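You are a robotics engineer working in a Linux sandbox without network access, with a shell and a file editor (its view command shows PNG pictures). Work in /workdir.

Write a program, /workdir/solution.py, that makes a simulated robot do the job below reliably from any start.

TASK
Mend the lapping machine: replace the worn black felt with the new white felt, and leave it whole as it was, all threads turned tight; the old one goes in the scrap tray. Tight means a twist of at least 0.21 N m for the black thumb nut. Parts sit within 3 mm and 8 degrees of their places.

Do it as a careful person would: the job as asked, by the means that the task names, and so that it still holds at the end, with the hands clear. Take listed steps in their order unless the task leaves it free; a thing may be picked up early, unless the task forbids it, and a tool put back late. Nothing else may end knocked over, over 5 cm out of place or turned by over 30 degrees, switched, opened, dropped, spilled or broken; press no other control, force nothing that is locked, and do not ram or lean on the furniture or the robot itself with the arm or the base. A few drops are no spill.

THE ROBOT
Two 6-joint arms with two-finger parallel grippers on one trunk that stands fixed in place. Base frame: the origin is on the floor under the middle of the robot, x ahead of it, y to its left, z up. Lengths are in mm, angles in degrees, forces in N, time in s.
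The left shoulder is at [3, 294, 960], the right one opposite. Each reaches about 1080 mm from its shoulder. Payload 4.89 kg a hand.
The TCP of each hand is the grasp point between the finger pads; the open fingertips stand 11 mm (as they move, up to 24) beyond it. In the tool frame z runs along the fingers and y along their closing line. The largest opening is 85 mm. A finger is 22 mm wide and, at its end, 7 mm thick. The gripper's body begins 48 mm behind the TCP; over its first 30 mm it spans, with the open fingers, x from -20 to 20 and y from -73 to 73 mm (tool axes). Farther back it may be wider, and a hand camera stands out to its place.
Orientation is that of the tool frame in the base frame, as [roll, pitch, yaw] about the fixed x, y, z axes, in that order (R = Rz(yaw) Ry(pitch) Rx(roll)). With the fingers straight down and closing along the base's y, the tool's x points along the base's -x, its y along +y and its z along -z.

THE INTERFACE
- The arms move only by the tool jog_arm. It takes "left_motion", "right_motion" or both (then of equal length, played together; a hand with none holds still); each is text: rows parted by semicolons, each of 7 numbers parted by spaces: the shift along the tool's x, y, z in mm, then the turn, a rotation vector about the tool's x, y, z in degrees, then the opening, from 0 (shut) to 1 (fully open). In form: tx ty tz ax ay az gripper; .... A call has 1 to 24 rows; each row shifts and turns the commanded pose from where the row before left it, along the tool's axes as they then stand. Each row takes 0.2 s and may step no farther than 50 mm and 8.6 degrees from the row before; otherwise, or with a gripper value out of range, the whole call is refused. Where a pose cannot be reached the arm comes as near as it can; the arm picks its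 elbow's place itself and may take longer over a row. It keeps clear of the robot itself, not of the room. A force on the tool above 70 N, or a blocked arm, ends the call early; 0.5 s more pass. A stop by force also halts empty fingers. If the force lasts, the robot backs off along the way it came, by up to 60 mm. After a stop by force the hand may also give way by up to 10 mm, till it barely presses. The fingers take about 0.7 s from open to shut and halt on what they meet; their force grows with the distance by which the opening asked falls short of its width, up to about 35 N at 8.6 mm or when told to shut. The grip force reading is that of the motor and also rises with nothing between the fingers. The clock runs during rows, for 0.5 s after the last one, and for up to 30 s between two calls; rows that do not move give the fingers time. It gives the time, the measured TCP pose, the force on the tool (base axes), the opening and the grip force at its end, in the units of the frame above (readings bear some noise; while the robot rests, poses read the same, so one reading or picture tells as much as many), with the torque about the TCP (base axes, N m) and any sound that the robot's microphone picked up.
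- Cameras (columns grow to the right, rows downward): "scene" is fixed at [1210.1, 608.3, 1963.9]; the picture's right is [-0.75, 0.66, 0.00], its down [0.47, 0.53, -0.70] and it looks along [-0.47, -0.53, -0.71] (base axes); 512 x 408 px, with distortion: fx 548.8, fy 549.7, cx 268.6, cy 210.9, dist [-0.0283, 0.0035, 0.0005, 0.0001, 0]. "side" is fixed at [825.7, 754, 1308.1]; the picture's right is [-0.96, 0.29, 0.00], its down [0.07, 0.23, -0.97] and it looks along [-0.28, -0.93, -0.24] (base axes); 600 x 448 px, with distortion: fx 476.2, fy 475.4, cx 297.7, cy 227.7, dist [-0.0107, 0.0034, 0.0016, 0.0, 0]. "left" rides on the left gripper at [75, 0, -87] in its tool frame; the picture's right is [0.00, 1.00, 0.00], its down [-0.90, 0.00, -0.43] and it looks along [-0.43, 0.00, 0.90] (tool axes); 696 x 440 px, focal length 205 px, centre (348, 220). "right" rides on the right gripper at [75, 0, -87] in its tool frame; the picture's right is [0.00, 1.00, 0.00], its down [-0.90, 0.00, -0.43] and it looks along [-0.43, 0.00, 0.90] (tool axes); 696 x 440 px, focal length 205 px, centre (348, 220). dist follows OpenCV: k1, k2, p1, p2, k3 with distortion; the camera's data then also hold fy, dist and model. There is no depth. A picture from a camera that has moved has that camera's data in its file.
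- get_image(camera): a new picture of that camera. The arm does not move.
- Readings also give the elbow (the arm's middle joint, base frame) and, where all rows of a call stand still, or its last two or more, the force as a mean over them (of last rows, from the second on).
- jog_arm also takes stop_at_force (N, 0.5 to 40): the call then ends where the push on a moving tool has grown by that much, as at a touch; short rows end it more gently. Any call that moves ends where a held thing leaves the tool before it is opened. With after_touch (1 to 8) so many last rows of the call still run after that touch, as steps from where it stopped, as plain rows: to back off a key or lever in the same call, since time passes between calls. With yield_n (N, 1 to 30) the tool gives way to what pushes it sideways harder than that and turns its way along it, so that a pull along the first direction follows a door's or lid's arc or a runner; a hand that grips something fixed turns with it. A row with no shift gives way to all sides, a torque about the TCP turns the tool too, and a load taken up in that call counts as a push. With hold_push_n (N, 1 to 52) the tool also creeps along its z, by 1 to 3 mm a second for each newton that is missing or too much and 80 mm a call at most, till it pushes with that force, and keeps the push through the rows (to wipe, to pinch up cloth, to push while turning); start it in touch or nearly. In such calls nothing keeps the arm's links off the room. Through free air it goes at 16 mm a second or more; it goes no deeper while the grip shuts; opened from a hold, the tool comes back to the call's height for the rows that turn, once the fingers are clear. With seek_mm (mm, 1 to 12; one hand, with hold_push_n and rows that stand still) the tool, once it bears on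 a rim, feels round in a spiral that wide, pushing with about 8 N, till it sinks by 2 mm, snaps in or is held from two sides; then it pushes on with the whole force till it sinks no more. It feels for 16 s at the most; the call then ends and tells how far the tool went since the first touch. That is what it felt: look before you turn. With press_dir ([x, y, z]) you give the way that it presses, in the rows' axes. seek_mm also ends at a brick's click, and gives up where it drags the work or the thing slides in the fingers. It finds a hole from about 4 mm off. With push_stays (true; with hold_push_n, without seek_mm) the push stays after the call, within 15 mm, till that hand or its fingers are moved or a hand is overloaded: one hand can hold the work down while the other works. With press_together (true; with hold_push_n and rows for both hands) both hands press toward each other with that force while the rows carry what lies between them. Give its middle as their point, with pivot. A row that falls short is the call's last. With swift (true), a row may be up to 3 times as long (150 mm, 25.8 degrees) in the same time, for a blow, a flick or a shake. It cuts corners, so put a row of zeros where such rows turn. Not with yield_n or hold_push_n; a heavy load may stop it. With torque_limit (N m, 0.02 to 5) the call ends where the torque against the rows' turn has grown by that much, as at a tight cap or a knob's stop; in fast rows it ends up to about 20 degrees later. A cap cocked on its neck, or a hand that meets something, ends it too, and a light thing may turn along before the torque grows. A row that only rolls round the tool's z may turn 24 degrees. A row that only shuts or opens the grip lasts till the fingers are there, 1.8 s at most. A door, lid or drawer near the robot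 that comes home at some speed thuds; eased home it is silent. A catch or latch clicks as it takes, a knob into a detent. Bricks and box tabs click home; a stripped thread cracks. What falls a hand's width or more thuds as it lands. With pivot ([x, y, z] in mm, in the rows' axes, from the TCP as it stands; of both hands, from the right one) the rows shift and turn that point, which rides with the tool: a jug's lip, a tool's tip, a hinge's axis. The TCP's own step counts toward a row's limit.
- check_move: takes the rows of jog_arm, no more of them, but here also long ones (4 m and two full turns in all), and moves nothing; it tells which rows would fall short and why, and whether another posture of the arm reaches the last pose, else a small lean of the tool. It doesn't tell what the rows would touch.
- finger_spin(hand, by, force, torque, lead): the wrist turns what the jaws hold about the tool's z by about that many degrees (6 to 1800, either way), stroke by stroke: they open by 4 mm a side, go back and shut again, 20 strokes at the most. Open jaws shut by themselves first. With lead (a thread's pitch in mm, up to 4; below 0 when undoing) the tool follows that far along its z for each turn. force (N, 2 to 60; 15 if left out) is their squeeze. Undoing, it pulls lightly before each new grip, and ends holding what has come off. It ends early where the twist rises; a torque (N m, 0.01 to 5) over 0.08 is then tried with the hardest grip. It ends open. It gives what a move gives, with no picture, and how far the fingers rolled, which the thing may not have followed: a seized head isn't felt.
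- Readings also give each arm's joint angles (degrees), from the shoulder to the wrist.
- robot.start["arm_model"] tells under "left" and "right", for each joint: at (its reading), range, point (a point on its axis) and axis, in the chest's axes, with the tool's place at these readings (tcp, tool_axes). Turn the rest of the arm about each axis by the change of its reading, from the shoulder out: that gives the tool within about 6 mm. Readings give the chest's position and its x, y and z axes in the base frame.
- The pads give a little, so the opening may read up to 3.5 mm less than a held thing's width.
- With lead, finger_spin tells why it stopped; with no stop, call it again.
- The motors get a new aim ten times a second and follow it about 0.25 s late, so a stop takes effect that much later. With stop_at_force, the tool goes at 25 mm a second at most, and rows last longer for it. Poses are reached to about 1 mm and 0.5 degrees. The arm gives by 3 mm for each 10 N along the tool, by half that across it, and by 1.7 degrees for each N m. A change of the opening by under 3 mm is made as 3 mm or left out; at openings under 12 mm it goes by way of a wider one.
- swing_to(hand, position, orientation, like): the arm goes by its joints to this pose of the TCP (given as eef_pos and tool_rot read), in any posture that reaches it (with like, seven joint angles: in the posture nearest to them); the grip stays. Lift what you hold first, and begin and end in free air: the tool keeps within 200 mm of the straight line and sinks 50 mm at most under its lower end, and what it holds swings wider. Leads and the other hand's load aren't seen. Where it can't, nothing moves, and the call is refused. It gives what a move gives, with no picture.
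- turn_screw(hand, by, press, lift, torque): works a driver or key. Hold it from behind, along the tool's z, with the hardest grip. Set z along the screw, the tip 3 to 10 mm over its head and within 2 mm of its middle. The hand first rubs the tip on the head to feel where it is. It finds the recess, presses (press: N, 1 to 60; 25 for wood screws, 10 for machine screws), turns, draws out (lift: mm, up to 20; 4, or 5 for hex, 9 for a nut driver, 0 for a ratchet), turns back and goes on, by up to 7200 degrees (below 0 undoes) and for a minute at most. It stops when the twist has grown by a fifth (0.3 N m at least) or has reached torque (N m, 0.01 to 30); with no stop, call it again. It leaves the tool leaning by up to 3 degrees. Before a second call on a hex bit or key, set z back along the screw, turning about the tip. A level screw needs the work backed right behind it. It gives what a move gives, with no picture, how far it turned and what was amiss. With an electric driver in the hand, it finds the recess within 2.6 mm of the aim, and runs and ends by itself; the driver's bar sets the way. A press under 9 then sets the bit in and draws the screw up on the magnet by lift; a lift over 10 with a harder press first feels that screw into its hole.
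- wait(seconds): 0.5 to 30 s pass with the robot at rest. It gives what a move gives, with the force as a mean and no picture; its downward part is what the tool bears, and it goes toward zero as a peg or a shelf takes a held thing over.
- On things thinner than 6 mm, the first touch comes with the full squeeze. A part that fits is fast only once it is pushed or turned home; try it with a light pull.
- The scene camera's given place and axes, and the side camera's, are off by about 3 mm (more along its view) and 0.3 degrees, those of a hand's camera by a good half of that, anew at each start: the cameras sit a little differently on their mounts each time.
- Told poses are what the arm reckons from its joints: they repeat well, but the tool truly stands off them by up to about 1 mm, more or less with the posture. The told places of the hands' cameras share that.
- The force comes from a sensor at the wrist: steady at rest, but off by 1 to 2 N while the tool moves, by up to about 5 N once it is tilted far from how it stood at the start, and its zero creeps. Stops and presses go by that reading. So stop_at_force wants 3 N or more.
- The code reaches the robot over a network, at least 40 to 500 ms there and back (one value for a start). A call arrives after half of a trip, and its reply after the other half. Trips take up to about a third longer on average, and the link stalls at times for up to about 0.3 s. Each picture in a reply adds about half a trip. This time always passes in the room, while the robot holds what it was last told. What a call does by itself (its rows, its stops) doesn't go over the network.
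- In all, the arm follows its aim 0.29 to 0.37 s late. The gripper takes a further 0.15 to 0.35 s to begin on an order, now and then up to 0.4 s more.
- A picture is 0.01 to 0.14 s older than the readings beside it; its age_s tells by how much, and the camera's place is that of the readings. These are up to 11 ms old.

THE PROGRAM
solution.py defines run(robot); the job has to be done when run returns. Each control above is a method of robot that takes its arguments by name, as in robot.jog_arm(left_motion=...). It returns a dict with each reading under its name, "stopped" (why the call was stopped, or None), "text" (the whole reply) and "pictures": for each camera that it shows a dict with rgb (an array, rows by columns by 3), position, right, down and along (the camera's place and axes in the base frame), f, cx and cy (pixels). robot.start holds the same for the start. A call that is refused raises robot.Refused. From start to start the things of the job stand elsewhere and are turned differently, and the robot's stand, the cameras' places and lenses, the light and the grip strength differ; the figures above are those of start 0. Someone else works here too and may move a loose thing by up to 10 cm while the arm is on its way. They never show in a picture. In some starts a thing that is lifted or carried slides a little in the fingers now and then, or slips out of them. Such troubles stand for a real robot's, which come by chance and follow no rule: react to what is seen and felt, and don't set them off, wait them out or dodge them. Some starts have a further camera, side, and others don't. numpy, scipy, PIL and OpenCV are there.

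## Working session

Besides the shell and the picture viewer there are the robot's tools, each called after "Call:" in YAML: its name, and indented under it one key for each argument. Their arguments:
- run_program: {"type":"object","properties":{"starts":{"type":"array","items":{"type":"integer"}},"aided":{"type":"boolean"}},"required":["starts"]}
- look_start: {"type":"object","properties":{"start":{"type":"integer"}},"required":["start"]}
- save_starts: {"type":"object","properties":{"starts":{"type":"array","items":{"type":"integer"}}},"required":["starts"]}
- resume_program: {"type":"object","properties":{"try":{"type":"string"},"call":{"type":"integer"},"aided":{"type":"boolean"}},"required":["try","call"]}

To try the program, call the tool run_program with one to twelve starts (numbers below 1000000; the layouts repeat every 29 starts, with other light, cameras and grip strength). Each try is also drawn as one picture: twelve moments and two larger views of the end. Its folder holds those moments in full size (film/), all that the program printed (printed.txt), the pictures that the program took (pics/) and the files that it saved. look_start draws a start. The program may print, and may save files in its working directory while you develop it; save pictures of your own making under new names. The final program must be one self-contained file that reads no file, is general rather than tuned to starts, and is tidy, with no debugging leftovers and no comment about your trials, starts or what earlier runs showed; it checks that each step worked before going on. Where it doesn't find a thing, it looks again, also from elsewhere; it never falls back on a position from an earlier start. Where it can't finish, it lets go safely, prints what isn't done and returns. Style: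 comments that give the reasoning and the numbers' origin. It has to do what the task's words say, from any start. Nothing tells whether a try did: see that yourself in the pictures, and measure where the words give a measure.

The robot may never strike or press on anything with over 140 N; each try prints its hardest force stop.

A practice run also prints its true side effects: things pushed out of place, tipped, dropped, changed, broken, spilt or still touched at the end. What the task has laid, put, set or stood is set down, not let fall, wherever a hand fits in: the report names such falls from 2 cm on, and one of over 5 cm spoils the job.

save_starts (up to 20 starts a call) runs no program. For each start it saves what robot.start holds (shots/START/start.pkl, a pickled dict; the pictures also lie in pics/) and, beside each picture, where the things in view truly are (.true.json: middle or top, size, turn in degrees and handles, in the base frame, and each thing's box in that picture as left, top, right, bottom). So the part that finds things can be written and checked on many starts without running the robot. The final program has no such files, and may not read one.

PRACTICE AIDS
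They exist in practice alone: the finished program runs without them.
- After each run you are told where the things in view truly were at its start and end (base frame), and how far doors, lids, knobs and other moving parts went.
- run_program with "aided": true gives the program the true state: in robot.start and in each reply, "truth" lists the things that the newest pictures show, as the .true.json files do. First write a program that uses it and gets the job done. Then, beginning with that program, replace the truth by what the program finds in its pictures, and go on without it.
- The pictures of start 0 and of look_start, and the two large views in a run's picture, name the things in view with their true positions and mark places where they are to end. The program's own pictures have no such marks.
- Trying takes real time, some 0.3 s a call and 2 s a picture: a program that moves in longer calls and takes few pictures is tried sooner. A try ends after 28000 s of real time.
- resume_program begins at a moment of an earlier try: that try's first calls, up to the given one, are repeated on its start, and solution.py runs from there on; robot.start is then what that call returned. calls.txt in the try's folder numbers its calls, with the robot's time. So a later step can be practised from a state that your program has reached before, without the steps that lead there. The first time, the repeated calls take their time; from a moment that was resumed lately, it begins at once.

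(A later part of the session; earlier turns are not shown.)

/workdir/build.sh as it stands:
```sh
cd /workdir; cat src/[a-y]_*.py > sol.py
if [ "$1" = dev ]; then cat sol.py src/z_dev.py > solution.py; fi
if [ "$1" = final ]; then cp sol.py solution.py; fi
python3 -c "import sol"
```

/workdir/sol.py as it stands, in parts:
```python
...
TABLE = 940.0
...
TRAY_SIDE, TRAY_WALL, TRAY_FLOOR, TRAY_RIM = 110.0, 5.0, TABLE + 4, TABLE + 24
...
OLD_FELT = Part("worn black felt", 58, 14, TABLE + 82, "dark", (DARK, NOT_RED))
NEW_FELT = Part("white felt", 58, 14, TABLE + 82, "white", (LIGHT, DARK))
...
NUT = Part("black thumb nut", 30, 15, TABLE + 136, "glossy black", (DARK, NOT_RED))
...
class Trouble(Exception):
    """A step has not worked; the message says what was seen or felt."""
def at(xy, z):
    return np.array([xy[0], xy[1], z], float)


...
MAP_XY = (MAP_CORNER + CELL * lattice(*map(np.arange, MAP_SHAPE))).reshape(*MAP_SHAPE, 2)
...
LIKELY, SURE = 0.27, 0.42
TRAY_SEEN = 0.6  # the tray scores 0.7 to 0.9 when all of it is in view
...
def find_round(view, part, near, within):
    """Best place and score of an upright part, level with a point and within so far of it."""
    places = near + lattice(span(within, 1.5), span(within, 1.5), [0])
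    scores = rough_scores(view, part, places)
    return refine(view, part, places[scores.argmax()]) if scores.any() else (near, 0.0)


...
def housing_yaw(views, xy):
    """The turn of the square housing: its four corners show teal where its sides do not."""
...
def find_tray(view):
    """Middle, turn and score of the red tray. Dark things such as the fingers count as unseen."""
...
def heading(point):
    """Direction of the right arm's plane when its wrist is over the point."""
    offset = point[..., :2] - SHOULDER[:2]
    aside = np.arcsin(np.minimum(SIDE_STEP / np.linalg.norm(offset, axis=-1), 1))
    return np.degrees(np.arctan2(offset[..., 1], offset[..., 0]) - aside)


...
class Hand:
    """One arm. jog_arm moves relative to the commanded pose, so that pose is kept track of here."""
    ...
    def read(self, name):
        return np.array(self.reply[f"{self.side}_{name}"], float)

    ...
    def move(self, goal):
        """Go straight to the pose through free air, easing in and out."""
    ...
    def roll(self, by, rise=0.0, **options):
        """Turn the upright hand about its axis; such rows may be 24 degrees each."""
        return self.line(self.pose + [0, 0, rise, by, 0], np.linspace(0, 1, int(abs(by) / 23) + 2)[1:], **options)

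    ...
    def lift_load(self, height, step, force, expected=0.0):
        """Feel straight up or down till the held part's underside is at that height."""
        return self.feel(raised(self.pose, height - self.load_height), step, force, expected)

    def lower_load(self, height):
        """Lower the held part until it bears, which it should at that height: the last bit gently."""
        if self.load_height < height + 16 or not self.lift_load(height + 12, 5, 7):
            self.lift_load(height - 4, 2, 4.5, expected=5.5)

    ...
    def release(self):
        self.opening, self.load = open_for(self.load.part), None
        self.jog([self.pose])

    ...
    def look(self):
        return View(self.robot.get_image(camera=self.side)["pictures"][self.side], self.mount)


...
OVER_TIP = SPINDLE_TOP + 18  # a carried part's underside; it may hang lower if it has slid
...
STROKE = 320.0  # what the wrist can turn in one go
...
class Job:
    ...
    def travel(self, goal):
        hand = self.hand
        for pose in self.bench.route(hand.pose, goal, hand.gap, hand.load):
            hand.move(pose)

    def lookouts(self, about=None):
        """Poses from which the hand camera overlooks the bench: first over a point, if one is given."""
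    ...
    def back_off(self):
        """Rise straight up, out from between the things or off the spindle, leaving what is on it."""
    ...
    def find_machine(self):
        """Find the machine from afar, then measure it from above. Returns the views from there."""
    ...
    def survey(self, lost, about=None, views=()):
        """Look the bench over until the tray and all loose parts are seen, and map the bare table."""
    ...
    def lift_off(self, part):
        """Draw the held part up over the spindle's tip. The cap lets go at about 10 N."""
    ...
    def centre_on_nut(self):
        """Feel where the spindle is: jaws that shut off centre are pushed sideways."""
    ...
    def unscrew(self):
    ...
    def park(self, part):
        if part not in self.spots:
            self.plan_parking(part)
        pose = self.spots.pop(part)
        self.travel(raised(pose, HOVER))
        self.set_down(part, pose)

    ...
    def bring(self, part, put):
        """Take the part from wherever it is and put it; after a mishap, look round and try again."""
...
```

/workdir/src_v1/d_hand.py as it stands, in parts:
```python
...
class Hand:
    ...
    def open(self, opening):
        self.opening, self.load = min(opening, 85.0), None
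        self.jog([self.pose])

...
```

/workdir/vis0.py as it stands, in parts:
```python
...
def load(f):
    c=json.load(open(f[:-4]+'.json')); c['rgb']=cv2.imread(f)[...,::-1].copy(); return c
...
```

```bash
cd /workdir && cat src/e_job.py
```

```text
# --------------------------------------------------------------------------------- the job

STACK = (CAP, NUT, FLANGE, MOP, SPACER)  # what sits on the felt, from the top down
OVER_TIP = SPINDLE_TOP + 18  # a carried part's underside; it may hang lower if it has slid
LOOKOUT_HEIGHT = SPINDLE_TOP + 50

PITCH, TURNS = 1.25, 6  # of the M8 thread
THREAD_START = NUT.seat + TURNS * PITCH  # the nut's underside when it lies loose on the thread
STROKE = 320.0  # what the wrist can turn in one go
LEAD = PITCH * STROKE / 360
TIGHT = 0.31  # half as much again as the 0.21 asked for, which covers the sensor's error


def best_of(finds):
    return max(finds, key=lambda find: find[-1])


class Job:
    def __init__(self, robot):
        self.robot = robot
        self.hand = Hand(robot, "right")
        self.bench = None
        self.mounted = {*STACK, OLD_FELT}  # the parts on the spindle
        self.spots = {}  # the hand's poses for parking the parts of the stack
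        self.misses = []  # parts and places at which a close look or a grip found nothing
        self.nut_height = NUT.seat  # of its underside, while it is on the spindle
        self.steps = [(part, self.park) for part in STACK] + [(OLD_FELT, self.scrap)]
        self.steps += [(part, self.fit) for part in (NEW_FELT, *STACK[::-1])]

    # ---- getting about

    def travel(self, goal):
        hand = self.hand
        for pose in self.bench.route(hand.pose, goal, hand.gap, hand.load):
            hand.move(pose)

    def lookouts(self, about=None):
        """Poses from which the hand camera overlooks the bench: first over a point, if one is given."""
        stands = [(about, 0, 0, turn) for turn in (0, -120, 120) if about is not None]
        stands += [(self.bench.spindle, *stand) for stand in (
            (12, 0, 0), (25, 0, 0), (0, 0, -120), (0, 0, 120), (-4, 80, 0), (38, 0, 0), (20, 130, 0))]
        for xy, aside, nearer, turn in stands:  # aside is an angle about the shoulder
            x, y = xy - SHOULDER[:2]
            distance = min(np.hypot(x, y), 790) - nearer  # at this height the arm reaches no farther
            point = at(SHOULDER + distance * direction(np.degrees(np.arctan2(y, x)) + aside), LOOKOUT_HEIGHT)
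            yield np.r_[point, heading(point) + turn, 0]

    def spindle_pose(self, offset, tilt, underside, turn=0.0):
        """The pose that puts a thing with this offset in the tool frame on the spindle's axis."""
        place = at(self.bench.spindle, underside)
        return holding_pose(place, offset, heading(place) + turn, tilt)

    def go_over_spindle(self, offset, tilt):
        for _ in range(3):
            self.travel(self.spindle_pose(offset, tilt, OVER_TIP))
            if self.check_machine(self.hand.look()):
                return
        raise Trouble("the machine does not stay in its place")

    def back_off(self):
        """Rise straight up, out from between the things or off the spindle, leaving what is on it."""
        hand = self.hand
        if hand.load and hand.load.part in self.mounted:
            hand.release()
        beside = np.linalg.norm(hand.pose[:2] - self.bench.spindle)
        height = 26 + (OVER_TIP if beside < 25 else TABLE + HOVER)  # the TCP is that far over a load's underside
        if hand.pose[2] < height:
            hand.feel(raised(hand.pose, height - hand.pose[2]), 5, 12)

    # ---- finding things

    def find_machine(self):
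        """Find the machine from afar, then measure it from above. Returns the views from there."""
        def glances():
            yield [View(picture) for picture in self.robot.start["pictures"].values()]
            for y in (-250, 0, 200):
                self.hand.move(np.array([560, y, 1280, 0, 0]))
                yield [self.hand.look(), View(self.robot.get_image(camera="scene")["pictures"]["scene"])]

        middle = at(MAP_XY.mean((0, 1)), PLATE.seat)
        for views in glances():
            place, score = best_of(find_round(view, PLATE, middle, 480) for view in views)
            if score > LIKELY:
                self.bench = Bench(place)
                self.move_machine(place[:2])
                self.travel(next(self.lookouts(place[:2])))
                place, score = find_round(self.hand.look(), PLATE, place, 130)
                if score > LIKELY and (views := self.measure_machine(place[:2])):
                    return views
        raise Trouble("the machine was not found")

    def measure_machine(self, guess):
        """Measure the machine's place and the hand camera's mount. Returns the views, or None."""
        hand, views = self.hand, []
        self.move_machine(guess)
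        hand.move(self.spindle_pose(np.zeros(3), 0, CAP.seat + CAP.height + 27))
        for turn in (120, -240, 120):
            hand.roll(turn)
            hand.jog([hand.pose])  # a picture is a little older than its readings
            views.append(hand.look())
        mount, spindle, misfit = calibrate(views, guess)
        if misfit > 2.5:
            return None
        hand.mount = mount
        for view in views:
            view.remount(mount)
        self.move_machine(spindle)
        self.bench.housing_yaw = housing_yaw(views, spindle)
        return views

    def move_machine(self, spindle):
        self.bench.spindle = np.array(spindle)
        self.bench.places.update({part: self.bench.on_spindle(part) for part in self.mounted})

    def check_machine(self, view):
        """Whether the machine stands where it stood; if not, note its new place."""
        seen, score = find_round(view, PLATE, self.bench.on_spindle(PLATE), 130)
        if score > SURE and np.linalg.norm(seen[:2] - self.bench.spindle) > 5:
            self.move_machine(seen[:2])
            self.bench.housing_yaw = housing_yaw([view], seen[:2])
            return False
        return True

    def search(self, views, part, least):
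        """Note where the part is, if two of the views show it with at least that score."""
        bench = self.bench
        if part is self.steps[0][0]:  # the part in hand may have dropped down the spindle
            place = at(bench.spindle, self.nut_height if part is NUT else part.seat)
            if sorted(find_round(view, part, place, 1.5)[1] for view in views)[-2] > LIKELY:
                self.mounted.add(part)
                bench.places[part] = place
                return True
        ground, doubt = bench.ground(part), np.zeros(MAP_SHAPE)
        if bench.to_edge is not None:  # likenesses abound on other things
            doubt += 0.2 * ((bench.to_edge == 0) | (ground > TABLE))
        for missed, place in self.misses:
            doubt += 0.15 * (missed is part) * (np.linalg.norm(MAP_XY - place[:2], axis=-1) < 12)
        place, score = find_loose(views, part, ground, doubt)
        if score > least:
            bench.places[part] = place
        return score > least

    def survey(self, lost, about=None, views=()):
        """Look the bench over until the tray and all loose parts are seen, and map the bare table."""
        bench, views, tray = self.bench, list(views), (None, 0.0, 0.0)
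        unseen = set(bench.places) - self.mounted - {lost, OLD_FELT}
        for count, pose in enumerate(self.lookouts(about), 1):
            self.travel(pose)
            view = self.hand.look()
            views.append(view)
            self.check_machine(view)
            unseen = {part for part in unseen if find_round(view, part, bench.places[part], 6)[1] < SURE}
            tray = best_of([tray, find_tray(view)])
            if tray[-1] > TRAY_SEEN:
                bench.tray, bench.tray_yaw = tray[:2]
                if count > 1 and not unseen and (not lost or self.search(views, lost, SURE)):
                    break
        else:
            if bench.tray is None:
                raise Trouble("the scrap tray was not found")
            for part in unseen:
                self.search(views, part, SURE)
            if lost and not self.search(views, lost, LIKELY):
                raise Trouble(f"the {lost.name} was not found")
        bench.map_table(views)
        self.spots = {}

    def plan_parking(self, first):
        """Choose places for a part and all that follow it off the spindle, none in another's way."""
        bench, load = self.bench, self.hand.load
        known, keep_free = dict(bench.places), []
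        if NEW_FELT not in self.mounted and first is not NEW_FELT:
            grip = bench.taking(NEW_FELT, skip=self.mounted)
            keep_free += [] if grip is None else zip(*balls(grip, open_for(NEW_FELT)))
        following = [part for part, put in self.steps if put == self.park]
        # An upright hand reaches less far, so the parts that need it choose first.
        for part in sorted({first, *following}, key=lambda part: (len(TILTS[part]), -part.diameter)):
            if load and load.part is part:
                offsets = {load.tilt: load.offset}
            else:
                offsets = {tilt: grip_offset(part, tilt) for tilt in TILTS[part]}
            pose = bench.parking(part, [(offset, tilt) for tilt, offset in offsets.items()], keep_free)
            if pose is not None:
                self.spots[part] = pose
                bench.places[part] = pose[:3] + offsets[pose[4]] @ tool_axes(pose)
                keep_free += zip(*balls(pose, open_for(part)))
        bench.places = known
        if first not in self.spots:
            raise Trouble(f"there is no room on the table for the {first.name}")

    # ---- taking parts

    def grip(self, part, pose):
        """Go down to the pose by feel and shut the fingers on the part."""
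        if self.hand.feel(pose, 5, 5) > 1:
            raise Trouble(f"the fingers met something above the {part.name}")
        self.hand.shut_on(part, pose[4])

    def pick(self, part):
        """Take a loose part."""
        hand, bench = self.hand, self.bench
        hand.opening = open_for(part)
        try:
            for _ in range(4):
                expected, pose = bench.places[part], bench.taking(part)
                if pose is None:
                    raise Trouble(f"the {part.name} lies where the hand cannot get at it")
                self.travel(raised(pose, HOVER))
                seen, score = find_round(hand.look(), part, expected, 12)
                if score < LIKELY:
                    raise Trouble(f"the {part.name} is not where it was")
                bench.places[part] = seen
                if np.linalg.norm(seen - expected) < 5:
                    break
            pose[:3] += seen - expected
            self.grip(part, pose)
        except Trouble:
            self.misses.append((part, bench.places[part]))
            raise
        del bench.places[part]
        hand.move(raised(pose, HOVER))

    def take_off(self, part):
        """Take the topmost part off the spindle."""
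        tilt = TILTS[part][0]
        if (part, self.park) in self.steps:
            if part not in self.spots:
                self.plan_parking(part)
            tilt = self.spots[part][4]
        self.hand.opening, offset = open_for(part), grip_offset(part, tilt)
        self.go_over_spindle(offset, tilt)
        self.grip(part, self.spindle_pose(offset, tilt, self.nut_height if part is NUT else part.seat))
        if part is NUT:
            self.centre_on_nut()
            self.unscrew()
        self.lift_off(part)

    def lift_off(self, part):
        """Draw the held part up over the spindle's tip. The cap lets go at about 10 N."""
        hand = self.hand
        if hand.lift_load(OVER_TIP, 5, 14) > 1:
            raise Trouble(f"the {part.name} sticks on the spindle")
        self.mounted.discard(part)
        self.bench.places.pop(part, None)
        hand.roll(heading(self.bench.spindle) - hand.pose[3]) if part is NUT else None

    # ---- the nut

    def grip_nut(self, turn):
        """Take a new grip on the nut, with the wrist turned by so much from the middle of its range.

        Returns the force that comes from shutting the fingers.
        """
        hand = self.hand
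        hand.release()
        pose = self.spindle_pose(grip_offset(NUT, 0), 0, self.nut_height, turn)
        hand.roll(pose[3] - hand.pose[3])
        hand.move(pose)
        free = hand.read("ft_force")
        hand.shut_on(NUT, 0)
        return hand.read("ft_force") - free

    def centre_on_nut(self):
        """Feel where the spindle is: jaws that shut off centre are pushed sideways."""
        for turn in (30, -60, -150):
            push = self.grip_nut(turn)
            line = self.hand.axes[1, :2]
            # The arm gives by 0.15 mm for each newton across the tool.
            off = (self.hand.read("eef_pos")[:2] - self.bench.spindle + 0.15 * push[:2]) @ line
            self.move_machine(self.bench.spindle + 0.7 * off * line)

    def nut_is_free(self):
        """Try the nut with a light pull: 2 mm against the thread come to about 5 N."""
        hand, pose = self.hand, self.hand.pose
        before = hand.read("ft_force")[2]
        hand.jog([raised(pose, 2), raised(pose, 2)])
        free = before - hand.read("ft_force")[2] < 2.5 and hand.read("eef_pos")[2] > pose[2] + 0.8
        hand.jog([pose])
        return free

    def unscrew(self):
        for _ in range(14):
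            self.grip_nut(-STROKE / 2)
            if not self.hand.roll(STROKE, LEAD):
                raise Trouble("the nut would not turn")
            self.nut_height = min(self.nut_height + LEAD, THREAD_START)
            if self.nut_height + LEAD > THREAD_START and self.nut_is_free():
                self.nut_height = THREAD_START
                return
        raise Trouble("the nut does not come off")

    def screw_down(self):
        """Run the nut down until it bears, then tighten it in small steps by the torque at rest."""
        hand = self.hand
        for stroke in range(12):
            self.grip_nut(STROKE / 2)
            before = hand.pose[3]
            # The first stroke presses a little, so that the thread catches.
            turns_on = hand.roll(-STROKE, -LEAD - (stroke == 0), torque_limit=0.1)
            self.nut_height = max(self.nut_height - PITCH * (before - hand.pose[3]) / 360, NUT.seat)
            if not turns_on:
                break
        else:
            raise Trouble("the nut turns without coming home")
        if self.nut_height > NUT.seat + 1.5:
            raise Trouble("the nut binds before it is home")
        self.grip_nut(60)
        slack = hand.read("moment")[2]
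        for _ in range(50):
            hand.roll(-3.0)
            if hand.read("moment")[2] - slack > TIGHT:
                return
        raise Trouble("the nut does not get tight")

    # ---- leaving parts

    def set_down(self, part, pose):
        """Lower the held part until it bears, let go, draw back and look whether it lies there."""
        hand = self.hand
        place = pose[:3] + hand.load.offset @ tool_axes(pose)
        hand.lower_load(place[2])
        if not -3 < hand.load_height - place[2] < MOST_SLIDE:
            raise Trouble(f"the {part.name} did not come to rest where it should")
        self.bench.places[part] = place
        hand.release()
        hand.move(raised(pose, HOVER))
        seen, score = find_round(hand.look(), part, place, 12)
        if score < LIKELY:
            raise Trouble(f"the {part.name} is not where it was laid")
        self.bench.places[part] = seen

    def park(self, part):
        if part not in self.spots:
            self.plan_parking(part)
        pose = self.spots.pop(part)
        self.travel(raised(pose, HOVER))
        self.set_down(part, pose)

    def scrap(self, part):
        hand, bench = self.hand, self.bench
        for _ in range(4):
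            places = at(bench.tray, TRAY_FLOOR) + lattice(span(12, 4), span(12, 4), [0])
            poses, room, merit = bench.grips(part, places, hand.load.offset, hand.load.tilt)
            if room.max() < 0:
                raise Trouble("the scrap tray stands where the hand cannot get into it")
            pose = poses[(merit - 0.3 * square_distance(places[:, :2], bench.tray, bench.tray_yaw)).argmax()]
            self.travel(raised(pose, HOVER))
            tray, yaw, score = find_tray(hand.look())
            if score < 0.75 * TRAY_SEEN:  # the load hides some of it
                raise Trouble("the scrap tray is not where it was")
            if np.linalg.norm(tray - bench.tray) < 9:
                return self.set_down(part, pose)
            bench.tray, bench.tray_yaw = tray, yaw
        raise Trouble("the scrap tray does not stay in its place")

    def slide_on(self, part):
        """Bring the held part from over the tip down to its seat. Returns whether it is there."""
        hand = self.hand
        on_tip = hand.lift_load(SPINDLE_TOP - 4, 3, 4) > 0
        if part is CAP:
            hand.seek(20)
            return "snap" in hand.reply["text"]
        seat = THREAD_START if part is NUT else part.seat
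        for attempt in range(3):
            if on_tip or attempt:  # the bore may also catch on the thread
                hand.seek(8)
            hand.lower_load(seat)
            if hand.load_height < seat + MOST_SLIDE:
                return hand.load_height > seat - 3
        return False

    def fit(self, part):
        """Put the held part on the spindle and bring it home."""
        hand = self.hand
        self.go_over_spindle(hand.load.offset, hand.load.tilt)
        self.mounted.add(part)
        self.bench.places[part] = self.bench.on_spindle(part)
        if not self.slide_on(part):
            self.lift_off(part)
            self.park(part)  # perhaps it sits askew in the fingers; now it can be gripped afresh
            raise Trouble(f"the {part.name} did not go onto the spindle")
        if part is NUT:
            self.screw_down()
        self.back_off()

    # ---- the whole

    def bring(self, part, put):
        """Take the part from wherever it is and put it; after a mishap, look round and try again."""
        hand, bench, mishap = self.hand, self.bench, False
        for _ in range(7):
            try:
                if mishap:
                    self.recover(part)
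                    mishap = False
                    if put == self.scrap and not hand.load and bench.in_tray(bench.places[part][:2]):
                        return
                if not hand.load:
                    (self.take_off if part in self.mounted else self.pick)(part)
                if put == self.park or hand.load.tilt in TILTS[part]:
                    return put(part)
                self.park(part)  # where it can be taken at its own tilt
            except Trouble as trouble:
                print(f"{trouble}; looking again")
                mishap = True
        raise Trouble(f"all attempts with the {part.name} have failed")

    def recover(self, part):
        """Get clear and find out how things stand. A part that is not in hand may be anywhere."""
        hand = self.hand
        self.back_off()
        if not hand.load:
            hand.opening = 85.0  # the camera sees more between wide fingers
            self.mounted.discard(part)
        self.survey(None if hand.load else part, about=hand.pose[:2])

    def work(self):
        Hand(self.robot, "left").move(np.array([400, 480, 1280, 0, 0]))  # out of the right arm's way
        views = self.find_machine()
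        self.survey(NEW_FELT, views=views)
        while self.steps:
            self.bring(*self.steps[0])
            del self.steps[0]

    def leave(self):
        """Lay down what the hand still holds, and take the hand away from the work."""
        hand = self.hand
        self.back_off()
        if hand.load:
            self.park(hand.load.part)
        self.travel(next(self.lookouts()))


def run(robot):
    job = Job(robot)
    try:
        job.work()
    except (Trouble, robot.Refused) as trouble:
        left = ", ".join(f"{put.__name__} the {part.name}" for part, put in job.steps)
        print(f"Stopped: {trouble}. Still to do: {left}.")
    try:
        if job.bench:
            job.leave()
    except (Trouble, robot.Refused) as trouble:
        print(f"The hand is not clear: {trouble}.")
```

```bash
cd /workdir && cat src/z_dev.py; ls; ls runs | tail -30
```

```text
# ======================= development wrapper
import pickle as _pickle, traceback as _tb, time as _time, functools as _ft
np.set_printoptions(precision=1, suppress=True, linewidth=220)
_LOG = None
_N = [0]
_TRUTH = {}
def _log(*a):
    print(*a, file=_LOG, flush=True)
def _short(v):
    if isinstance(v, Part): return v.name.split()[-1] if v not in (NEW_FELT, OLD_FELT) else v.name.split()[0]
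    if isinstance(v, np.ndarray): return np.array2string(v, precision=2) if v.size < 9 else 'arr'
    if isinstance(v, (float, np.floating)): return '%.2f' % v
    if isinstance(v, (tuple, list)): return '(' + ' '.join(_short(x) for x in v) + ')' if len(v) < 7 else 'list'
    if isinstance(v, (int, str, bool, np.bool_, type(None))): return str(v)
    if callable(v): return getattr(v, '__name__', '.')
    return '.'
class _Robot:
    def __init__(s, robot):
        s._r = robot; s.start = robot.start; s.Refused = robot.Refused; s.job = None; s.looks = []
        s._truth(robot.start)
    def _truth(s, r):
        for t in r.get('truth') or []:
            if 'centre' not in t: continue
            c = t['centre']; old = _TRUTH.get(t['name'])
            if old is None or np.linalg.norm(np.subtract(c, old[0])) > 1.5 or abs(t.get('tilt', 0) - old[1]) > 2:
                _log('      TRUE', t['name'], c, 'yaw', t.get('yaw'), 'tilt', t.get('tilt'))
                _TRUTH[t['name']] = (c, t.get('tilt', 0))
    def __getattr__(s, name):
        def call(**k):
            r = getattr(s._r, name)(**k); _N[0] += 1
            if name == 'get_image':
                _log('   #%d look' % _N[0], k['camera']); s._truth(r)
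                if s.job is not None and s.job.bench is not None:
                    h = s.job.hand; b = s.job.bench
                    s.looks.append(dict(n=_N[0], pose=h.pose.copy(), pos=h.read('eef_pos'), rot=h.read('tool_rot'), mount=h.mount.copy(), load=h.load and (h.load[0].name, h.load[1]), opening=h.opening,
                        spindle=b.spindle.copy(), places={p.name: v.copy() for p, v in b.places.items()}, truth=r.get('truth'), who=[f.name for f in _tb.extract_stack()[-9:-2]]))
                    _pickle.dump(s.looks, open('looks.pkl', 'wb'))
                return r
            o = {a: b for a, b in k.items() if 'motion' not in a and a != 'press_dir'}
            rows = (k.get('right_motion') or k.get('left_motion') or '').count(';') + 1
            heard = [l for l in r['text'].split('\n') if l.startswith('heard') or 'reach' in l or 'since the first' in l]
            _log('   #%d t%.0f r%d' % (_N[0], r['time_s'], rows), o or '', r['right_eef_pos'], 'j6 %.0f' % r['right_joint angles'][6], 'F', r['right_ft_force'], 'Mz', r['right_moment'][2], 'w', r['right_width'],
                 (str(r['stopped'])[24:70] if r['stopped'] else ''), ' | '.join(h[:150] for h in heard))
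            return r
        return call
def _trace(f, name, before=True):
    @_ft.wraps(f)
    def g(*a, **k):
        if before: _log('>', name, *[_short(x) for x in a[1:]])
        t = _time.process_time()
        try: r = f(*a, **k)
        except Trouble as e:
            _log('!!', name, e); raise
        if r is not None: _log('  =', name, *([] if before else [_short(x) for x in a[1:]]), '->', _short(r), '(%.1fs)' % (_time.process_time() - t))
        return r
    return g
_run = run
def run(robot):
    global _LOG, find_round, find_tray, calibrate
    _LOG = open('log.txt', 'w'); R = _Robot(robot)
    find_round = _trace(find_round, 'find_round', False); find_tray = _trace(find_tray, 'find_tray', False); calibrate = _trace(calibrate, 'calibrate', False)
    for n in ('route', 'parking'): setattr(Bench, n, _trace(getattr(Bench, n), n, False))
    for n, f in list(vars(Job).items()):
        if callable(f) and n not in ('__init__', 'lookouts', 'spindle_pose', 'travel', 'reach_down', 'grip_nut'): setattr(Job, n, _trace(f, n))
    init = Job.__init__
    def init2(self, *a): init(self, *a); R.job = self
    Job.__init__ = init2
    try: _run(R)
    except Exception as e:
        _log(_tb.format_exc()); print('FAILED', repr(e)[:200])
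    j = R.job
    if j is not None and j.bench is not None:
        b = j.bench
        _pickle.dump(dict(spindle=b.spindle, yaw=b.housing_yaw, tray=b.tray, tray_yaw=b.tray_yaw, to_edge=None if b.to_edge is None else b.to_edge.astype(np.float16), spots={p.name: v for p, v in j.spots.items()}, mount=j.hand.mount), open('bench.pkl', 'wb'))
    print('calls', _N[0])
build.sh
dump.py
dv.py
exp_cap.py
exp_drop.py
exp_views.py
lib0.py
mont.py
pics
runs
shots
sol.py
solution.py
src
src_v1
start0
t1.py
t10.py
t11.py
t12.py
t13.py
t14.py
t15.py
t16.py
t17.py
t18.py
t2.py
t3.py
t4.py
t5.py
t6.py
t7.py
t8.py
t9.py
v
vis0.py
015_start17
015_start37
015_start66
015_start8
016_start18
016_start19
016_start20
016_start21
016_start22
016_start24
016_start25
016_start26
016_start27
016_start28
016_start3
016_start8
017_start0
017_start1
017_start2
017_start4
017_start5
017_start6
018_start30
018_start31
018_start32
018_start33
018_start34
018_start35
018_start38
018_start39
```

```bash
cd /workdir && cat exp_drop.py exp_views.py; sed -n 1,140p runs/016_start18/log.txt | cut -c1-200
```

```text
def _work(self):
    hand = self.hand
    Hand(self.robot, "left").move(np.array([400, 480, 1280, 0, 0]))
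    self.find_machine()
    rnd = np.random.default_rng(int(self.bench.spindle[0] * 10))
    off = grip_offset(CAP, 0)
    under = CAP.seat
    for k in range(4):
        hand.opening = 30
        hand.move(self.spindle_pose(off, 0, OVER_TIP + 10))
        hand.feel(self.spindle_pose(off, 0, under), 5, 5)
        hand.shut_on(CAP, off, 0)
        h = rnd.uniform(16, 34)
        hand.feel(self.spindle_pose(off, 0, CAP.seat + h), 5, 25)
        hand.open(30)
        self.robot.wait(seconds=3)
        hand.move(self.spindle_pose(off, 0, OVER_TIP + 30))
        r = self.robot.get_image(camera="right")
        t = [t for t in r["truth"] if t["name"] == CAP.name and "centre" in t]
        print("h %.0f" % h, t and (np.round(np.array(t[0]["centre"]) - at(self.bench.spindle, 0)), t[0].get("tilt")))
        if not t or np.linalg.norm(np.array(t[0]["centre"][:2]) - self.bench.spindle) > 4: break
        under = t[0]["centre"][2] - 8
    for turn in (120, -240):
        hand.roll(turn); hand.look()
Job.work = _work

def _work(self):
    hand = self.hand
    Hand(self.robot, "left").move(np.array([400, 480, 1280, 0, 0]))
    self.find_machine()
    self.survey(NEW_FELT)
    rnd = np.random.default_rng(int(self.bench.spindle[0] * 10))
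    def overview(about, n=3):
        hand.opening = 85
        for k, pose in enumerate(self.lookouts(about)):
            if k == n: break
            self.travel(pose); hand.look()
    extra = rnd.choice(5, 2, replace=False)
    for k, part in enumerate(STACK):
        self.bring(part, self.park)
        if k in extra: overview(self.bench.spindle)
    self.bring(OLD_FELT, self.scrap)
    overview(self.bench.spindle, 5)
    for k in rnd.choice(5, 2, replace=False):
        overview(self.bench.places[STACK[k]][:2] + 70 * direction(rnd.uniform(0, 360))[:2])
Job.work = _work
      TRUE lapping machine [693.0, -148.0, 1022.0] yaw -113.0 tilt 0
      TRUE white felt [768.0, 14.0, 947.0] yaw -107.0 tilt 0
      TRUE brass spacer [693.0, -148.0, 1044.0] yaw -113.0 tilt 0
      TRUE yellow cotton mop [693.0, -148.0, 1059.0] yaw -113.0 tilt 0
      TRUE clamp flange [693.0, -148.0, 1071.0] yaw -113.0 tilt 0
      TRUE black thumb nut [693.0, -148.0, 1083.0] yaw -113.0 tilt 0
      TRUE red spindle cap [693.0, -148.0, 1104.0] yaw -113.0 tilt 0
      TRUE worn black felt [693.0, -148.0, 1029.0] yaw -113.0 tilt 0
> work
   #1 t3 r13  [427.5, -205.8, 1267.1] j6 12 F [-0.3, -0.1, -0.2] Mz 0.0 w 85.3  
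> find_machine
  = find_round plate 1002.00 -> ([ 696. -141. 1002.] 0.57) (0.2s)
  = find_round plate 1002.00 -> ([ 697.7 -148.  1002. ] 0.57) (0.2s)
  = find_round plate 1002.00 -> (None 0.00) (0.2s)
  = find_round plate 1002.00 -> ([ 694.1 -138.5 1002. ] 0.38) (0.2s)
> move_machine [ 696. -141.]
  = route [ 427.4 -205.8 1267.1    0.    -0. ] [ 696.   -141.   1154.     12.56    0.  ] 85.00 None -> ([ 696.   -141.   1154.     12.56    0.  ]) (0.0s)
   #2 t7 r11  [696.7, -140.5, 1154.1] j6 0 F [0.3, 0.0, -0.2] Mz 0.01 w 85.3  
   #3 look right
      TRUE bench scale tare button [884.0, 10.0, 959.0] yaw None tilt None
      TRUE polishing cloth [958.0, -147.0, 941.0] yaw None tilt None
      TRUE scrap tray [761.0, 145.0, 952.0] yaw -100.0 tilt 0
      TRUE bench scale [970.0, 65.0, 949.0] yaw -90.0 tilt 0
  = find_round plate 1002.00 [ 696. -141. 1002.] 130 -> ([ 695.8 -148.1 1002. ] 0.59) (0.1s)
> measure_machine [ 695.8 -148.1]
> move_machine [ 695.8 -148.1]
   #4 t8 r2  [695.3, -148.3, 1139.8] j6 0 F [-0.2, 0.9, -0.1] Mz 0.01 w 85.3  
   #5 t10 r6  [695.7, -148.1, 1139.9] j6 -120 F [-0.1, -0.1, 0.1] Mz 0.01 w 85.3  
   #6 t11 r1  [695.6, -148.1, 1140.2] j6 -120 F [-0.3, -0.1, 0.1] Mz 0.01 w 85.3  
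   #7 look right
   #8 t14 r11  [695.8, -148.2, 1139.9] j6 120 F [0.2, -0.1, 0.0] Mz 0.01 w 85.3  
   #9 t15 r1  [695.6, -148.3, 1140.1] j6 120 F [-0.1, 0.2, 0.4] Mz 0.03 w 85.3  
   #10 look right
   #11 t17 r6  [695.6, -148.3, 1140.2] j6 -0 F [0.6, -0.6, -0.9] Mz 0.01 w 85.3  
   #12 t18 r1  [695.6, -148.3, 1140.2] j6 -0 F [0.7, -0.3, -0.9] Mz 0.01 w 85.3  
   #13 look right
  = find_round plate 1002.00 [ 695.8 -148.1] 25 -> ([ 694.2 -147.7 1002. ] 0.54) (0.0s)
  = find_round plate 1002.00 [ 694.2 -147.7 1002. ] 6 -> ([ 694.2 -147.7 1002. ] 0.54) (0.0s)
  = find_round mop 1052.00 [ 694.2 -147.7 1002. ] 6 -> ([ 694.1 -146.8 1052. ] 0.40) (0.0s)
  = find_round cap 1096.00 [ 694.2 -147.7 1002. ] 6 -> ([ 694.2 -147.2 1096. ] 0.61) (0.0s)
  = find_round plate 1002.00 [ 695.8 -148.1] 25 -> ([ 694.3 -149.4 1002. ] 0.53) (0.0s)
  = find_round plate 1002.00 [ 694.3 -149.4 1002. ] 6 -> ([ 694.3 -149.4 1002. ] 0.53) (0.0s)
  = find_round mop 1052.00 [ 694.3 -149.4 1002. ] 6 -> ([ 693.8 -149.2 1052. ] 0.42) (0.0s)
  = find_round cap 1096.00 [ 694.3 -149.4 1002. ] 6 -> ([ 693.9 -148.6 1096. ] 0.59) (0.0s)
  = find_round plate 1002.00 [ 695.8 -148.1] 25 -> ([ 696.1 -148.1 1002. ] 0.59) (0.0s)
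  = find_round plate 1002.00 [ 696.1 -148.1 1002. ] 6 -> ([ 696.1 -148.1 1002. ] 0.59) (0.0s)
  = find_round mop 1052.00 [ 696.1 -148.1 1002. ] 6 -> ([ 695.7 -148.1 1052. ] 0.45) (0.0s)
  = find_round cap 1096.00 [ 696.1 -148.1 1002. ] 6 -> ([ 695.7 -147.9 1096. ] 0.68) (0.0s)
  = calibrate [ 695.8 -148.1] -> ([ 0.4  -0.45 -0.18 -0.17  0.04  0.03] [ 694.61 -148.03] 0.59) (0.3s)
> move_machine [ 694.61 -148.03]
  = measure_machine -> True (0.5s)
> survey white
  = route [ 695.55 -148.2  1139.9    11.94   -0.15] [ 624.2   -22.03 1154.     24.01    0.  ] 85.00 None -> ([ 683.01 -126.85 1152.8    15.39    0.  ] [ 625.66  -28.85 1152.2    23.29    1.7 ] [ 624.2
   #14 t20 r3  [682.9, -126.7, 1153.3] j6 -1 F [-0.5, -0.2, 0.0] Mz 0.04 w 85.3  
   #15 t22 r5  [625.2, -28.4, 1152.8] j6 0 F [-0.3, 0.2, 0.0] Mz 0.03 w 85.3  
   #16 t23 r2  [624.1, -22.2, 1154.0] j6 0 F [0.8, 0.6, 0.0] Mz 0.03 w 85.3  
   #17 look right
      TRUE ink pad [935.0, 213.0, 948.0] yaw -90.0 tilt 0
> check_machine .
  = find_round plate 1002.00 [ 694.61 -148.03] 130 -> ([ 695.21 -148.53 1002.  ] 0.54) (0.1s)
  = check_machine -> True (0.1s)
  = find_tray -> ([764. 146.] 80.00 0.84) (1.5s)
> search . white
  = find_round white 940.00 -> ([769.5  14.8 940. ] 0.59) (0.3s)
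  = find_round white 944.00 -> ([808.1  90.4 944. ] 0.15) (0.0s)
  = find_round white 1004.00 -> ([ 637.8 -119.2 1004. ] 0.20) (0.1s)
  = search -> ([769.5  14.8 940. ] 0.59) (0.4s)
  = route [ 624.15  -22.12 1154.     23.95    0.1 ] [ 520.22   94.69 1154.     37.01    0.  ] 85.00 None -> ([ 520.22   94.69 1154.     37.01    0.  ]) (0.0s)
   #18 t27 r6  [520.1, 93.9, 1153.9] j6 0 F [0.0, 0.5, 0.3] Mz 0.02 w 85.3  
   #19 look right
> check_machine .
  = find_round plate 1002.00 [ 694.61 -148.03] 130 -> ([ 695.91 -148.53 1002.  ] 0.45) (0.1s)
  = check_machine -> True (0.1s)
  = find_tray -> ([764. 146.] 80.00 0.80) (1.7s)
> search . white
  = find_round white 940.00 -> ([770.   15.1 940. ] 0.52) (0.5s)
  = find_round white 944.00 -> ([706.  109.4 944. ] 0.21) (0.0s)
  = find_round white 1004.00 -> ([ 740.5 -111.9 1004. ] 0.19) (0.1s)
  = search -> ([770.   15.1 940. ] 0.52) (0.7s)
> bring cap park
> take_off cap
> plan_parking cap
> table_grip white
  = table_grip -> [765.2   13.3  964.04  19.23  30.  ] (0.0s)
  = parking flange (0) None list -> [700.   -10.   964.3   22.49   0.  ] (0.6s)
  = parking nut (0) None list -> [810.   -70.   965.19  15.7    0.  ] (0.6s)
  = parking cap (0) None list -> [ 820.   -200.    966.6     6.39    0.  ] (0.6s)
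  = parking mop (0 15 30) None list -> [650.    60.   961.1   28.98   0.  ] (1.3s)
  = parking spacer (0 15 30) None list -> [620.   -60.   966.58  -8.88   0.  ] (1.5s)
> go_over_spindle [ 0.   0.  26.6] 0.00
  = route [ 520.16   94.29 1153.95   36.95   -0.1 ] [ 694.61 -148.03 1148.6    12.01    0.  ] 30.00 None -> ([ 545.41   43.98 1153.97   25.53    0.  ] [ 689.74 -145.92 1158.43   14.48    0.  ] [ 694.6
   #20 t37 r4  [545.3, 44.4, 1154.0] j6 6 F [-0.2, 0.7, -0.7] Mz 0.03 w 30.0  
   #21 t40 r9  [690.1, -146.4, 1158.9] j6 -2 F [0.1, 0.1, -0.2] Mz 0.02 w 30.0  
   #22 t41 r2  [694.2, -148.2, 1149.4] j6 0 F [1.0, -0.1, 0.7] Mz 0.05 w 30.0  
   #23 look right
> check_machine .
  = find_round plate 1002.00 [ 694.61 -148.03] 130 -> ([ 694.71 -148.23 1002.  ] 0.60) (0.1s)
  = check_machine -> True (0.1s)
   #24 t43 r6 {'stop_at_force': 5} [694.7, -147.8, 1122.4] j6 -0 F [0.4, 0.1, -0.4] Mz 0.04 w 30.0  
   #25 t44 r1  [694.8, -148.0, 1122.6] j6 -0 F [0.3, -0.4, -0.2] Mz 0.04 w 16.0  
   #26 t46 r2 {'stop_at_force': 14} [694.9, -148.0, 1127.9] j6 -0 F [0.1, 0.3, -0.9] Mz 0.03 w 16.0  heard: pop
   #27 t47 r5 {'stop_at_force': 14} [694.6, -148.1, 1149.0] j6 -0 F [-1.0, 0.8, -0.7] Mz 0.01 w 16.0  
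> park cap
  = route [ 694.61 -148.03 1148.6    12.01    0.  ] [ 820.   -200.   1008.6     6.39    0.  ] 16 (cap [ 0.   0.  26.6] 0.00) -> ([ 706.53 -147.63 1162.07    9.47    0.  ] [ 791.11 -205.66 1097.24   13
   #28 t49 r2  [706.5, -147.8, 1161.7] j6 2 F [-0.2, 0.4, -0.7] Mz 0.03 w 16.0  
   #29 t51 r5  [791.3, -205.5, 1097.6] j6 -7 F [-0.1, 0.3, 0.5] Mz 0.02 w 16.0  
   #30 t52 r4  [820.0, -200.0, 1009.7] j6 0 F [-0.1, 0.6, 0.2] Mz 0.02 w 16.0  
> set_down cap [ 820.   -200.    966.6     6.39    0.  ]
   #31 t54 r6 {'stop_at_force': 6} [820.5, -199.9, 980.3] j6 0 F [-0.5, 0.3, -0.2] Mz 0.04 w 16.0  
   #32 t57 r10 {'stop_at_force': 4} [820.2, -200.3, 967.0] j6 0 F [-0.8, 0.2, 1.0] Mz 0.03 w 16.0  hand): the force on the tool changed by as mu 
   #33 t58 r1  [820.2, -200.3, 967.0] j6 0 F [-0.6, -0.1, 0.3] Mz 0.03 w 30.0  
   #34 t60 r3  [820.6, -200.2, 1008.1] j6 0 F [-0.1, 0.1, -0.3] Mz 0.02 w 30.0  
   #35 look right
      TRUE red spindle cap [819.0, -200.0, 948.0] yaw -118.0 tilt 0
      TRUE order card [1125.0, -100.0, 941.0] yaw None tilt None
  = find_round cap 940.00 [ 820. -200.  940.] 12 -> ([ 820.7 -200.3  940. ] 0.64) (0.0s)
> bring nut park
> take_off nut
> go_over_spindle [ 0.    0.   25.19] 0.00
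  = route [ 820.3  -200.1  1008.35    6.35   -0.1 ] [ 694.61 -148.03 1147.19   12.01    0.  ] 44.00 None -> ([ 759.4  -171.45 1085.14   -1.42    2.66] [ 729.04 -156.9  1135.46    8.49    6.26] [ 694.6
   #36 t62 r5  [759.3, -171.2, 1085.2] j6 11 F [0.0, 0.8, -0.6] Mz 0.03 w 44.0  
   #37 t64 r4  [728.7, -156.8, 1134.8] j6 2 F [0.0, 0.3, -0.5] Mz 0.03 w 44.0  
   #38 t65 r3  [694.9, -148.1, 1147.0] j6 0 F [0.4, 0.0, 0.0] Mz 0.02 w 44.0  
   #39 look right
> check_machine .
  = find_round plate 1002.00 [ 694.61 -148.03] 130 -> ([ 694.91 -148.23 1002.  ] 0.59) (0.1s)
  = check_machine -> True (0.1s)
   #40 t68 r10 {'stop_at_force': 5} [695.2, -147.7, 1101.0] j6 -0 F [-0.3, 0.4, -0.2] Mz 0.0 w 44.0  
> centre_on_nut
   #41 t69 r2  [695.3, -147.7, 1101.3] j6 -30 F [0.6, -0.2, 0.0] Mz 0.03 w 44.0  
   #42 t70 r1  [695.3, -147.7, 1101.3] j6 -30 F [0.3, -0.4, 0.1] Mz 0.04 w 44.0  
   #43 t71 r1  [694.9, -147.1, 1101.5] j6 -30 F [-0.8, 2.8, -0.8] Mz 0.04 w 30.0  
> move_machine [ 694.16 -147.53]
   #44 t72 r1  [694.9, -148.2, 1101.3] j6 -30 F [0.3, 0.5, -0.6] Mz 0.03 w 44.4  
   #45 t74 r4  [694.9, -147.9, 1101.6] j6 60 F [-0.2, 0.3, -0.2] Mz 0.03 w 44.4  
   #46 t75 r1  [693.9, -148.0, 1101.2] j6 60 F [0.0, 0.4, -0.1] Mz 0.02 w 44.4  
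   #47 t76 r1  [693.5, -148.1, 1101.5] j6 60 F [-0.6, -1.4, 0.4] Mz 0.0 w 30.0  
> move_machine [ 693.58 -148.05]
   #48 t78 r1  [694.5, -147.8, 1101.5] j6 60 F [0.2, 0.2, 0.4] Mz 0.02 w 44.4  
   #49 t79 r4  [694.0, -147.6, 1101.8] j6 150 F [-0.4, 0.4, -0.1] Mz 0.01 w 44.4  
```

View /workdir/start0/pics/000_scene.png

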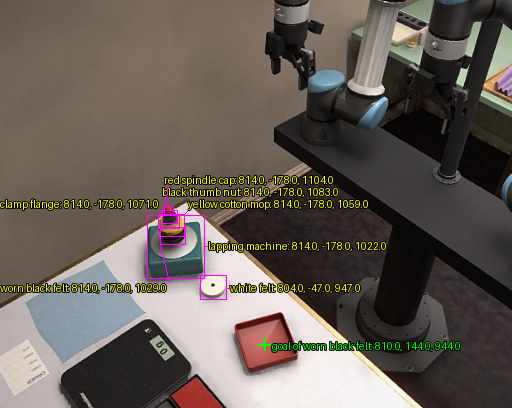

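```bash
cd /workdir && python3 - <<'EOF'
import re
p='src/e_job.py'; s=open(p).read()
def rep(a,b):
    global s
    assert s.count(a)==1,(s.count(a),a)
    s=s.replace(a,b)
rep('''        if part is NUT:
            self.centre_on_nut()
            self.unscrew()
        self.lift_off(part)
''','''        if part is NUT:
            self.centre_on_nut()
            self.unscrew()
        self.lift_off(part)
        if part is NUT:  # unscrewing has left the wrist at the end of its range
            self.hand.roll(-STROKE / 2)
''')
rep('''        hand = self.hand
        if hand.lift_load(OVER_TIP, 5, 14) > 1:
            raise Trouble(f"the {part.name} sticks on the spindle")
        self.mounted.discard(part)
        self.bench.places.pop(part, None)
        hand.roll(heading(self.bench.spindle) - hand.pose[3]) if part is NUT else None
''','''        if self.hand.lift_load(OVER_TIP, 5, 14) > 1:
            raise Trouble(f"the {part.name} sticks on the spindle")
        self.mounted.remove(part)
        del self.bench.places[part]
''')
rep('''            self.bench.housing_yaw = housing_yaw([view], seen[:2])
            return False
''','''            self.bench.housing_yaw = housing_yaw([view], seen[:2])
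            self.spots = {}
            return False
''')
rep('''            self.mounted.discard(part)
        self.survey(None if hand.load else part, about=hand.pose[:2])

    def work(self):
        Hand(self.robot, "left").move(np.array([400, 480, 1280, 0, 0]))  # out of the right arm's way
        views = self.find_machine()
        self.survey(NEW_FELT, views=views)
        while self.steps:
            self.bring(*self.steps[0])
            del self.steps[0]

    def leave(self):
        """Lay down what the hand still holds, and take the hand away from the work."""
        hand = self.hand
        self.back_off()
        if hand.load:
            self.park(hand.load.part)
        self.travel(next(self.lookouts()))
''','''            self.mounted.discard(part)
        # Something may have been put down here; the survey shows what is still bare.
        self.bench.bare &= np.linalg.norm(MAP_XY - hand.pose[:2], axis=-1) > 50
        self.survey(None if hand.load else part, about=hand.pose[:2])

    def do_steps(self):
        while self.steps:
            self.bring(*self.steps[0])
            del self.steps[0]

    def scrap_is_in_tray(self):
        for pose in self.lookouts(self.bench.tray):
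            self.travel(pose)
            view = self.hand.look()
            tray, _, score = find_tray(view)
            middle = at(tray if score > TRAY_SEEN else self.bench.tray, TRAY_FLOOR)
            if find_round(view, OLD_FELT, middle, 30)[1] > LIKELY:
                return True
        return False

    def work(self):
        Hand(self.robot, "left").move(np.array([400, 480, 1280, 0, 0]))  # out of the right arm's way
        self.survey(NEW_FELT, views=self.find_machine())
        self.do_steps()
        if not self.scrap_is_in_tray():  # it has lain loose while the stack was built up
            self.steps.append((OLD_FELT, self.scrap))
            self.do_steps()

    def leave(self):
        """Lay down what the hand still holds, and take the hand away from the work."""
        hand = self.hand
        self.back_off()
        try:
            if hand.load:
                self.park(hand.load.part)
        finally:
            if hand.load:  # for want of a better place, on whatever is right below
                hand.lower_load(TABLE)
                hand.release()
                self.back_off()
        self.travel(next(self.lookouts()))
''')
open(p,'w').write(s)
p='src/z_dev.py'; s=open(p).read()
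s=s.replace("'travel', 'reach_down', 'grip_nut')","'travel', 'grip_nut')")
open(p,'w').write(s)
EOF
sh build.sh dev; awk 'length>110' sol.py | wc -l
```

```text
4
```

Call:
run_program:
  starts: [18,0]
  aided: true

```text
start 18: the program ran to its end; ended at 475 s after 251 calls; force stops 0; side effects: lm nut is still touched; picture: runs/019_start18/film.png
truly, at the start (base frame, mm): lapping machine middle [693.0, -148.0, 1022.0], turned -113.0 degrees; white felt middle [768.0, 14.0, 947.0], turned -107.0 degrees; brass spacer middle [693.0, -148.0, 1044.0], turned -113.0 degrees; yellow cotton mop middle [693.0, -148.0, 1059.0], turned -113.0 degrees; clamp flange middle [693.0, -148.0, 1071.0], turned -113.0 degrees; black thumb nut middle [693.0, -148.0, 1083.0], turned -113.0 degrees; red spindle cap middle [693.0, -148.0, 1104.0], turned -113.0 degrees; worn black felt middle [693.0, -148.0, 1029.0], turned -113.0 degrees; scrap tray top [761.0, 145.0, 944.0], turned -100.0 degrees
truly, at the end (base frame, mm): lapping machine middle [693.0, -148.0, 1022.0], turned -113.0 degrees; white felt middle [693.0, -148.0, 1029.0], turned -117.0 degrees; brass spacer middle [693.0, -148.0, 1044.0], turned -109.0 degrees; yellow cotton mop middle [692.0, -148.0, 1059.0], turned -111.0 degrees; clamp flange middle [693.0, -148.0, 1071.0], turned -116.0 degrees; black thumb nut middle [849.0, -58.0, 990.0], turned 53.0 degrees; red spindle cap middle [818.0, -201.0, 948.0], turned -118.0 degrees; worn black felt middle [764.0, 146.0, 951.0], turned -94.0 degrees; scrap tray top [761.0, 145.0, 944.0], turned -100.0 degrees; bench scale tare button middle [884.0, 10.0, 959.0], slid to -0.0 (shut 0.0, open 2.0); polishing cloth middle [958.0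, -147.0, 941.0], its own corners [[858.0, -43.0, 941.0], [852.0, -240.0, 941.0], [1050.0, -247.0, 941.0], [1057.0, -50.0, 941.0]], 100% lying open; bench scale middle [970.0, 65.0, 949.0], turned -90.0 degrees; scrap tray middle [761.0, 145.0, 952.0], turned -100.0 degrees; ink pad middle [935.0, 213.0, 948.0], turned -90.0 degrees; order card middle [1125.0, -100.0, 941.0], its own corners [[1087.0, -152.0, 940.0], [1163.0, -152.0, 940.0], [1163.0, -48.0, 940.0], [1087.0, -48.0, 940.0]], 100% lying open; tan leather gift tag middle [875.0, 315.0, 941.0], turned -90.0 degrees
truly, parts that move: bench scale tare button slides from 0 (shut) to 2 (open) mm: -0 at the start, -0 to -0 on the way, -0 at the end
the clamp flange is not where it was; looking again
the black thumb nut has slipped out of the fingers; looking again
FAILED TypeError("can't multiply sequence by non-int of type 'numpy.bool'")
calls 251

start 0: the program ran to its end; ended at 678 s after 324 calls; force stops 0; side effects: none; picture: runs/019_start0/film.png
truly, at the start (base frame, mm): lapping machine middle [814.0, -178.0, 1022.0], turned -123.0 degrees; white felt middle [804.0, -47.0, 947.0], turned -108.0 degrees; brass spacer middle [814.0, -178.0, 1044.0], turned -123.0 degrees; yellow cotton mop middle [814.0, -178.0, 1059.0], turned -123.0 degrees; clamp flange middle [814.0, -178.0, 1071.0], turned -123.0 degrees; black thumb nut middle [814.0, -178.0, 1083.0], turned -123.0 degrees; red spindle cap middle [814.0, -178.0, 1104.0], turned -123.0 degrees; worn black felt middle [814.0, -178.0, 1029.0], turned -123.0 degrees; scrap tray top [810.0, 144.0, 944.0], turned -114.0 degrees
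truly, at the end (base frame, mm): lapping machine middle [814.0, -178.0, 1022.0], turned -123.0 degrees; white felt middle [814.0, -179.0, 1029.0], turned -58.0 degrees; brass spacer middle [814.0, -178.0, 1044.0], turned -123.0 degrees; yellow cotton mop middle [814.0, -178.0, 1059.0], turned -123.0 degrees; clamp flange middle [814.0, -178.0, 1071.0], turned -119.0 degrees; black thumb nut middle [814.0, -178.0, 1083.0], turned 138.0 degrees; red spindle cap middle [814.0, -178.0, 1104.0], turned -119.0 degrees; worn black felt middle [811.0, 144.0, 951.0], turned -106.0 degrees; scrap tray top [810.0, 144.0, 944.0], turned -114.0 degrees; scrap tray middle [810.0, 144.0, 952.0], turned -114.0 degrees; bench scale tare button middle [984.0, -40.0, 959.0], slid to -0.0 (shut 0.0, open 2.0); bench scale middle [1070.0, 15.0, 949.0], turned -90.0 degrees; ink pad middle [1035.0, 163.0, 948.0], turned -90.0 degrees; polishing cloth middle [1057.0, -197.0, 941.0], its own corners [[958.0, -94.0, 941.0], [952.0, -291.0, 941.0], [1151.0, -297.0, 941.0], [1157.0, -100.0, 941.0]], 100% lying open; tan leather gift tag middle [975.0, 265.0, 941.0], turned -90.0 degrees
truly, parts that move: bench scale tare button slides from 0 (shut) to 2 (open) mm: -0 at the start, -0 to -0 on the way, -0 at the end
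the worn black felt did not come to rest where it should; looking again
calls 324
```

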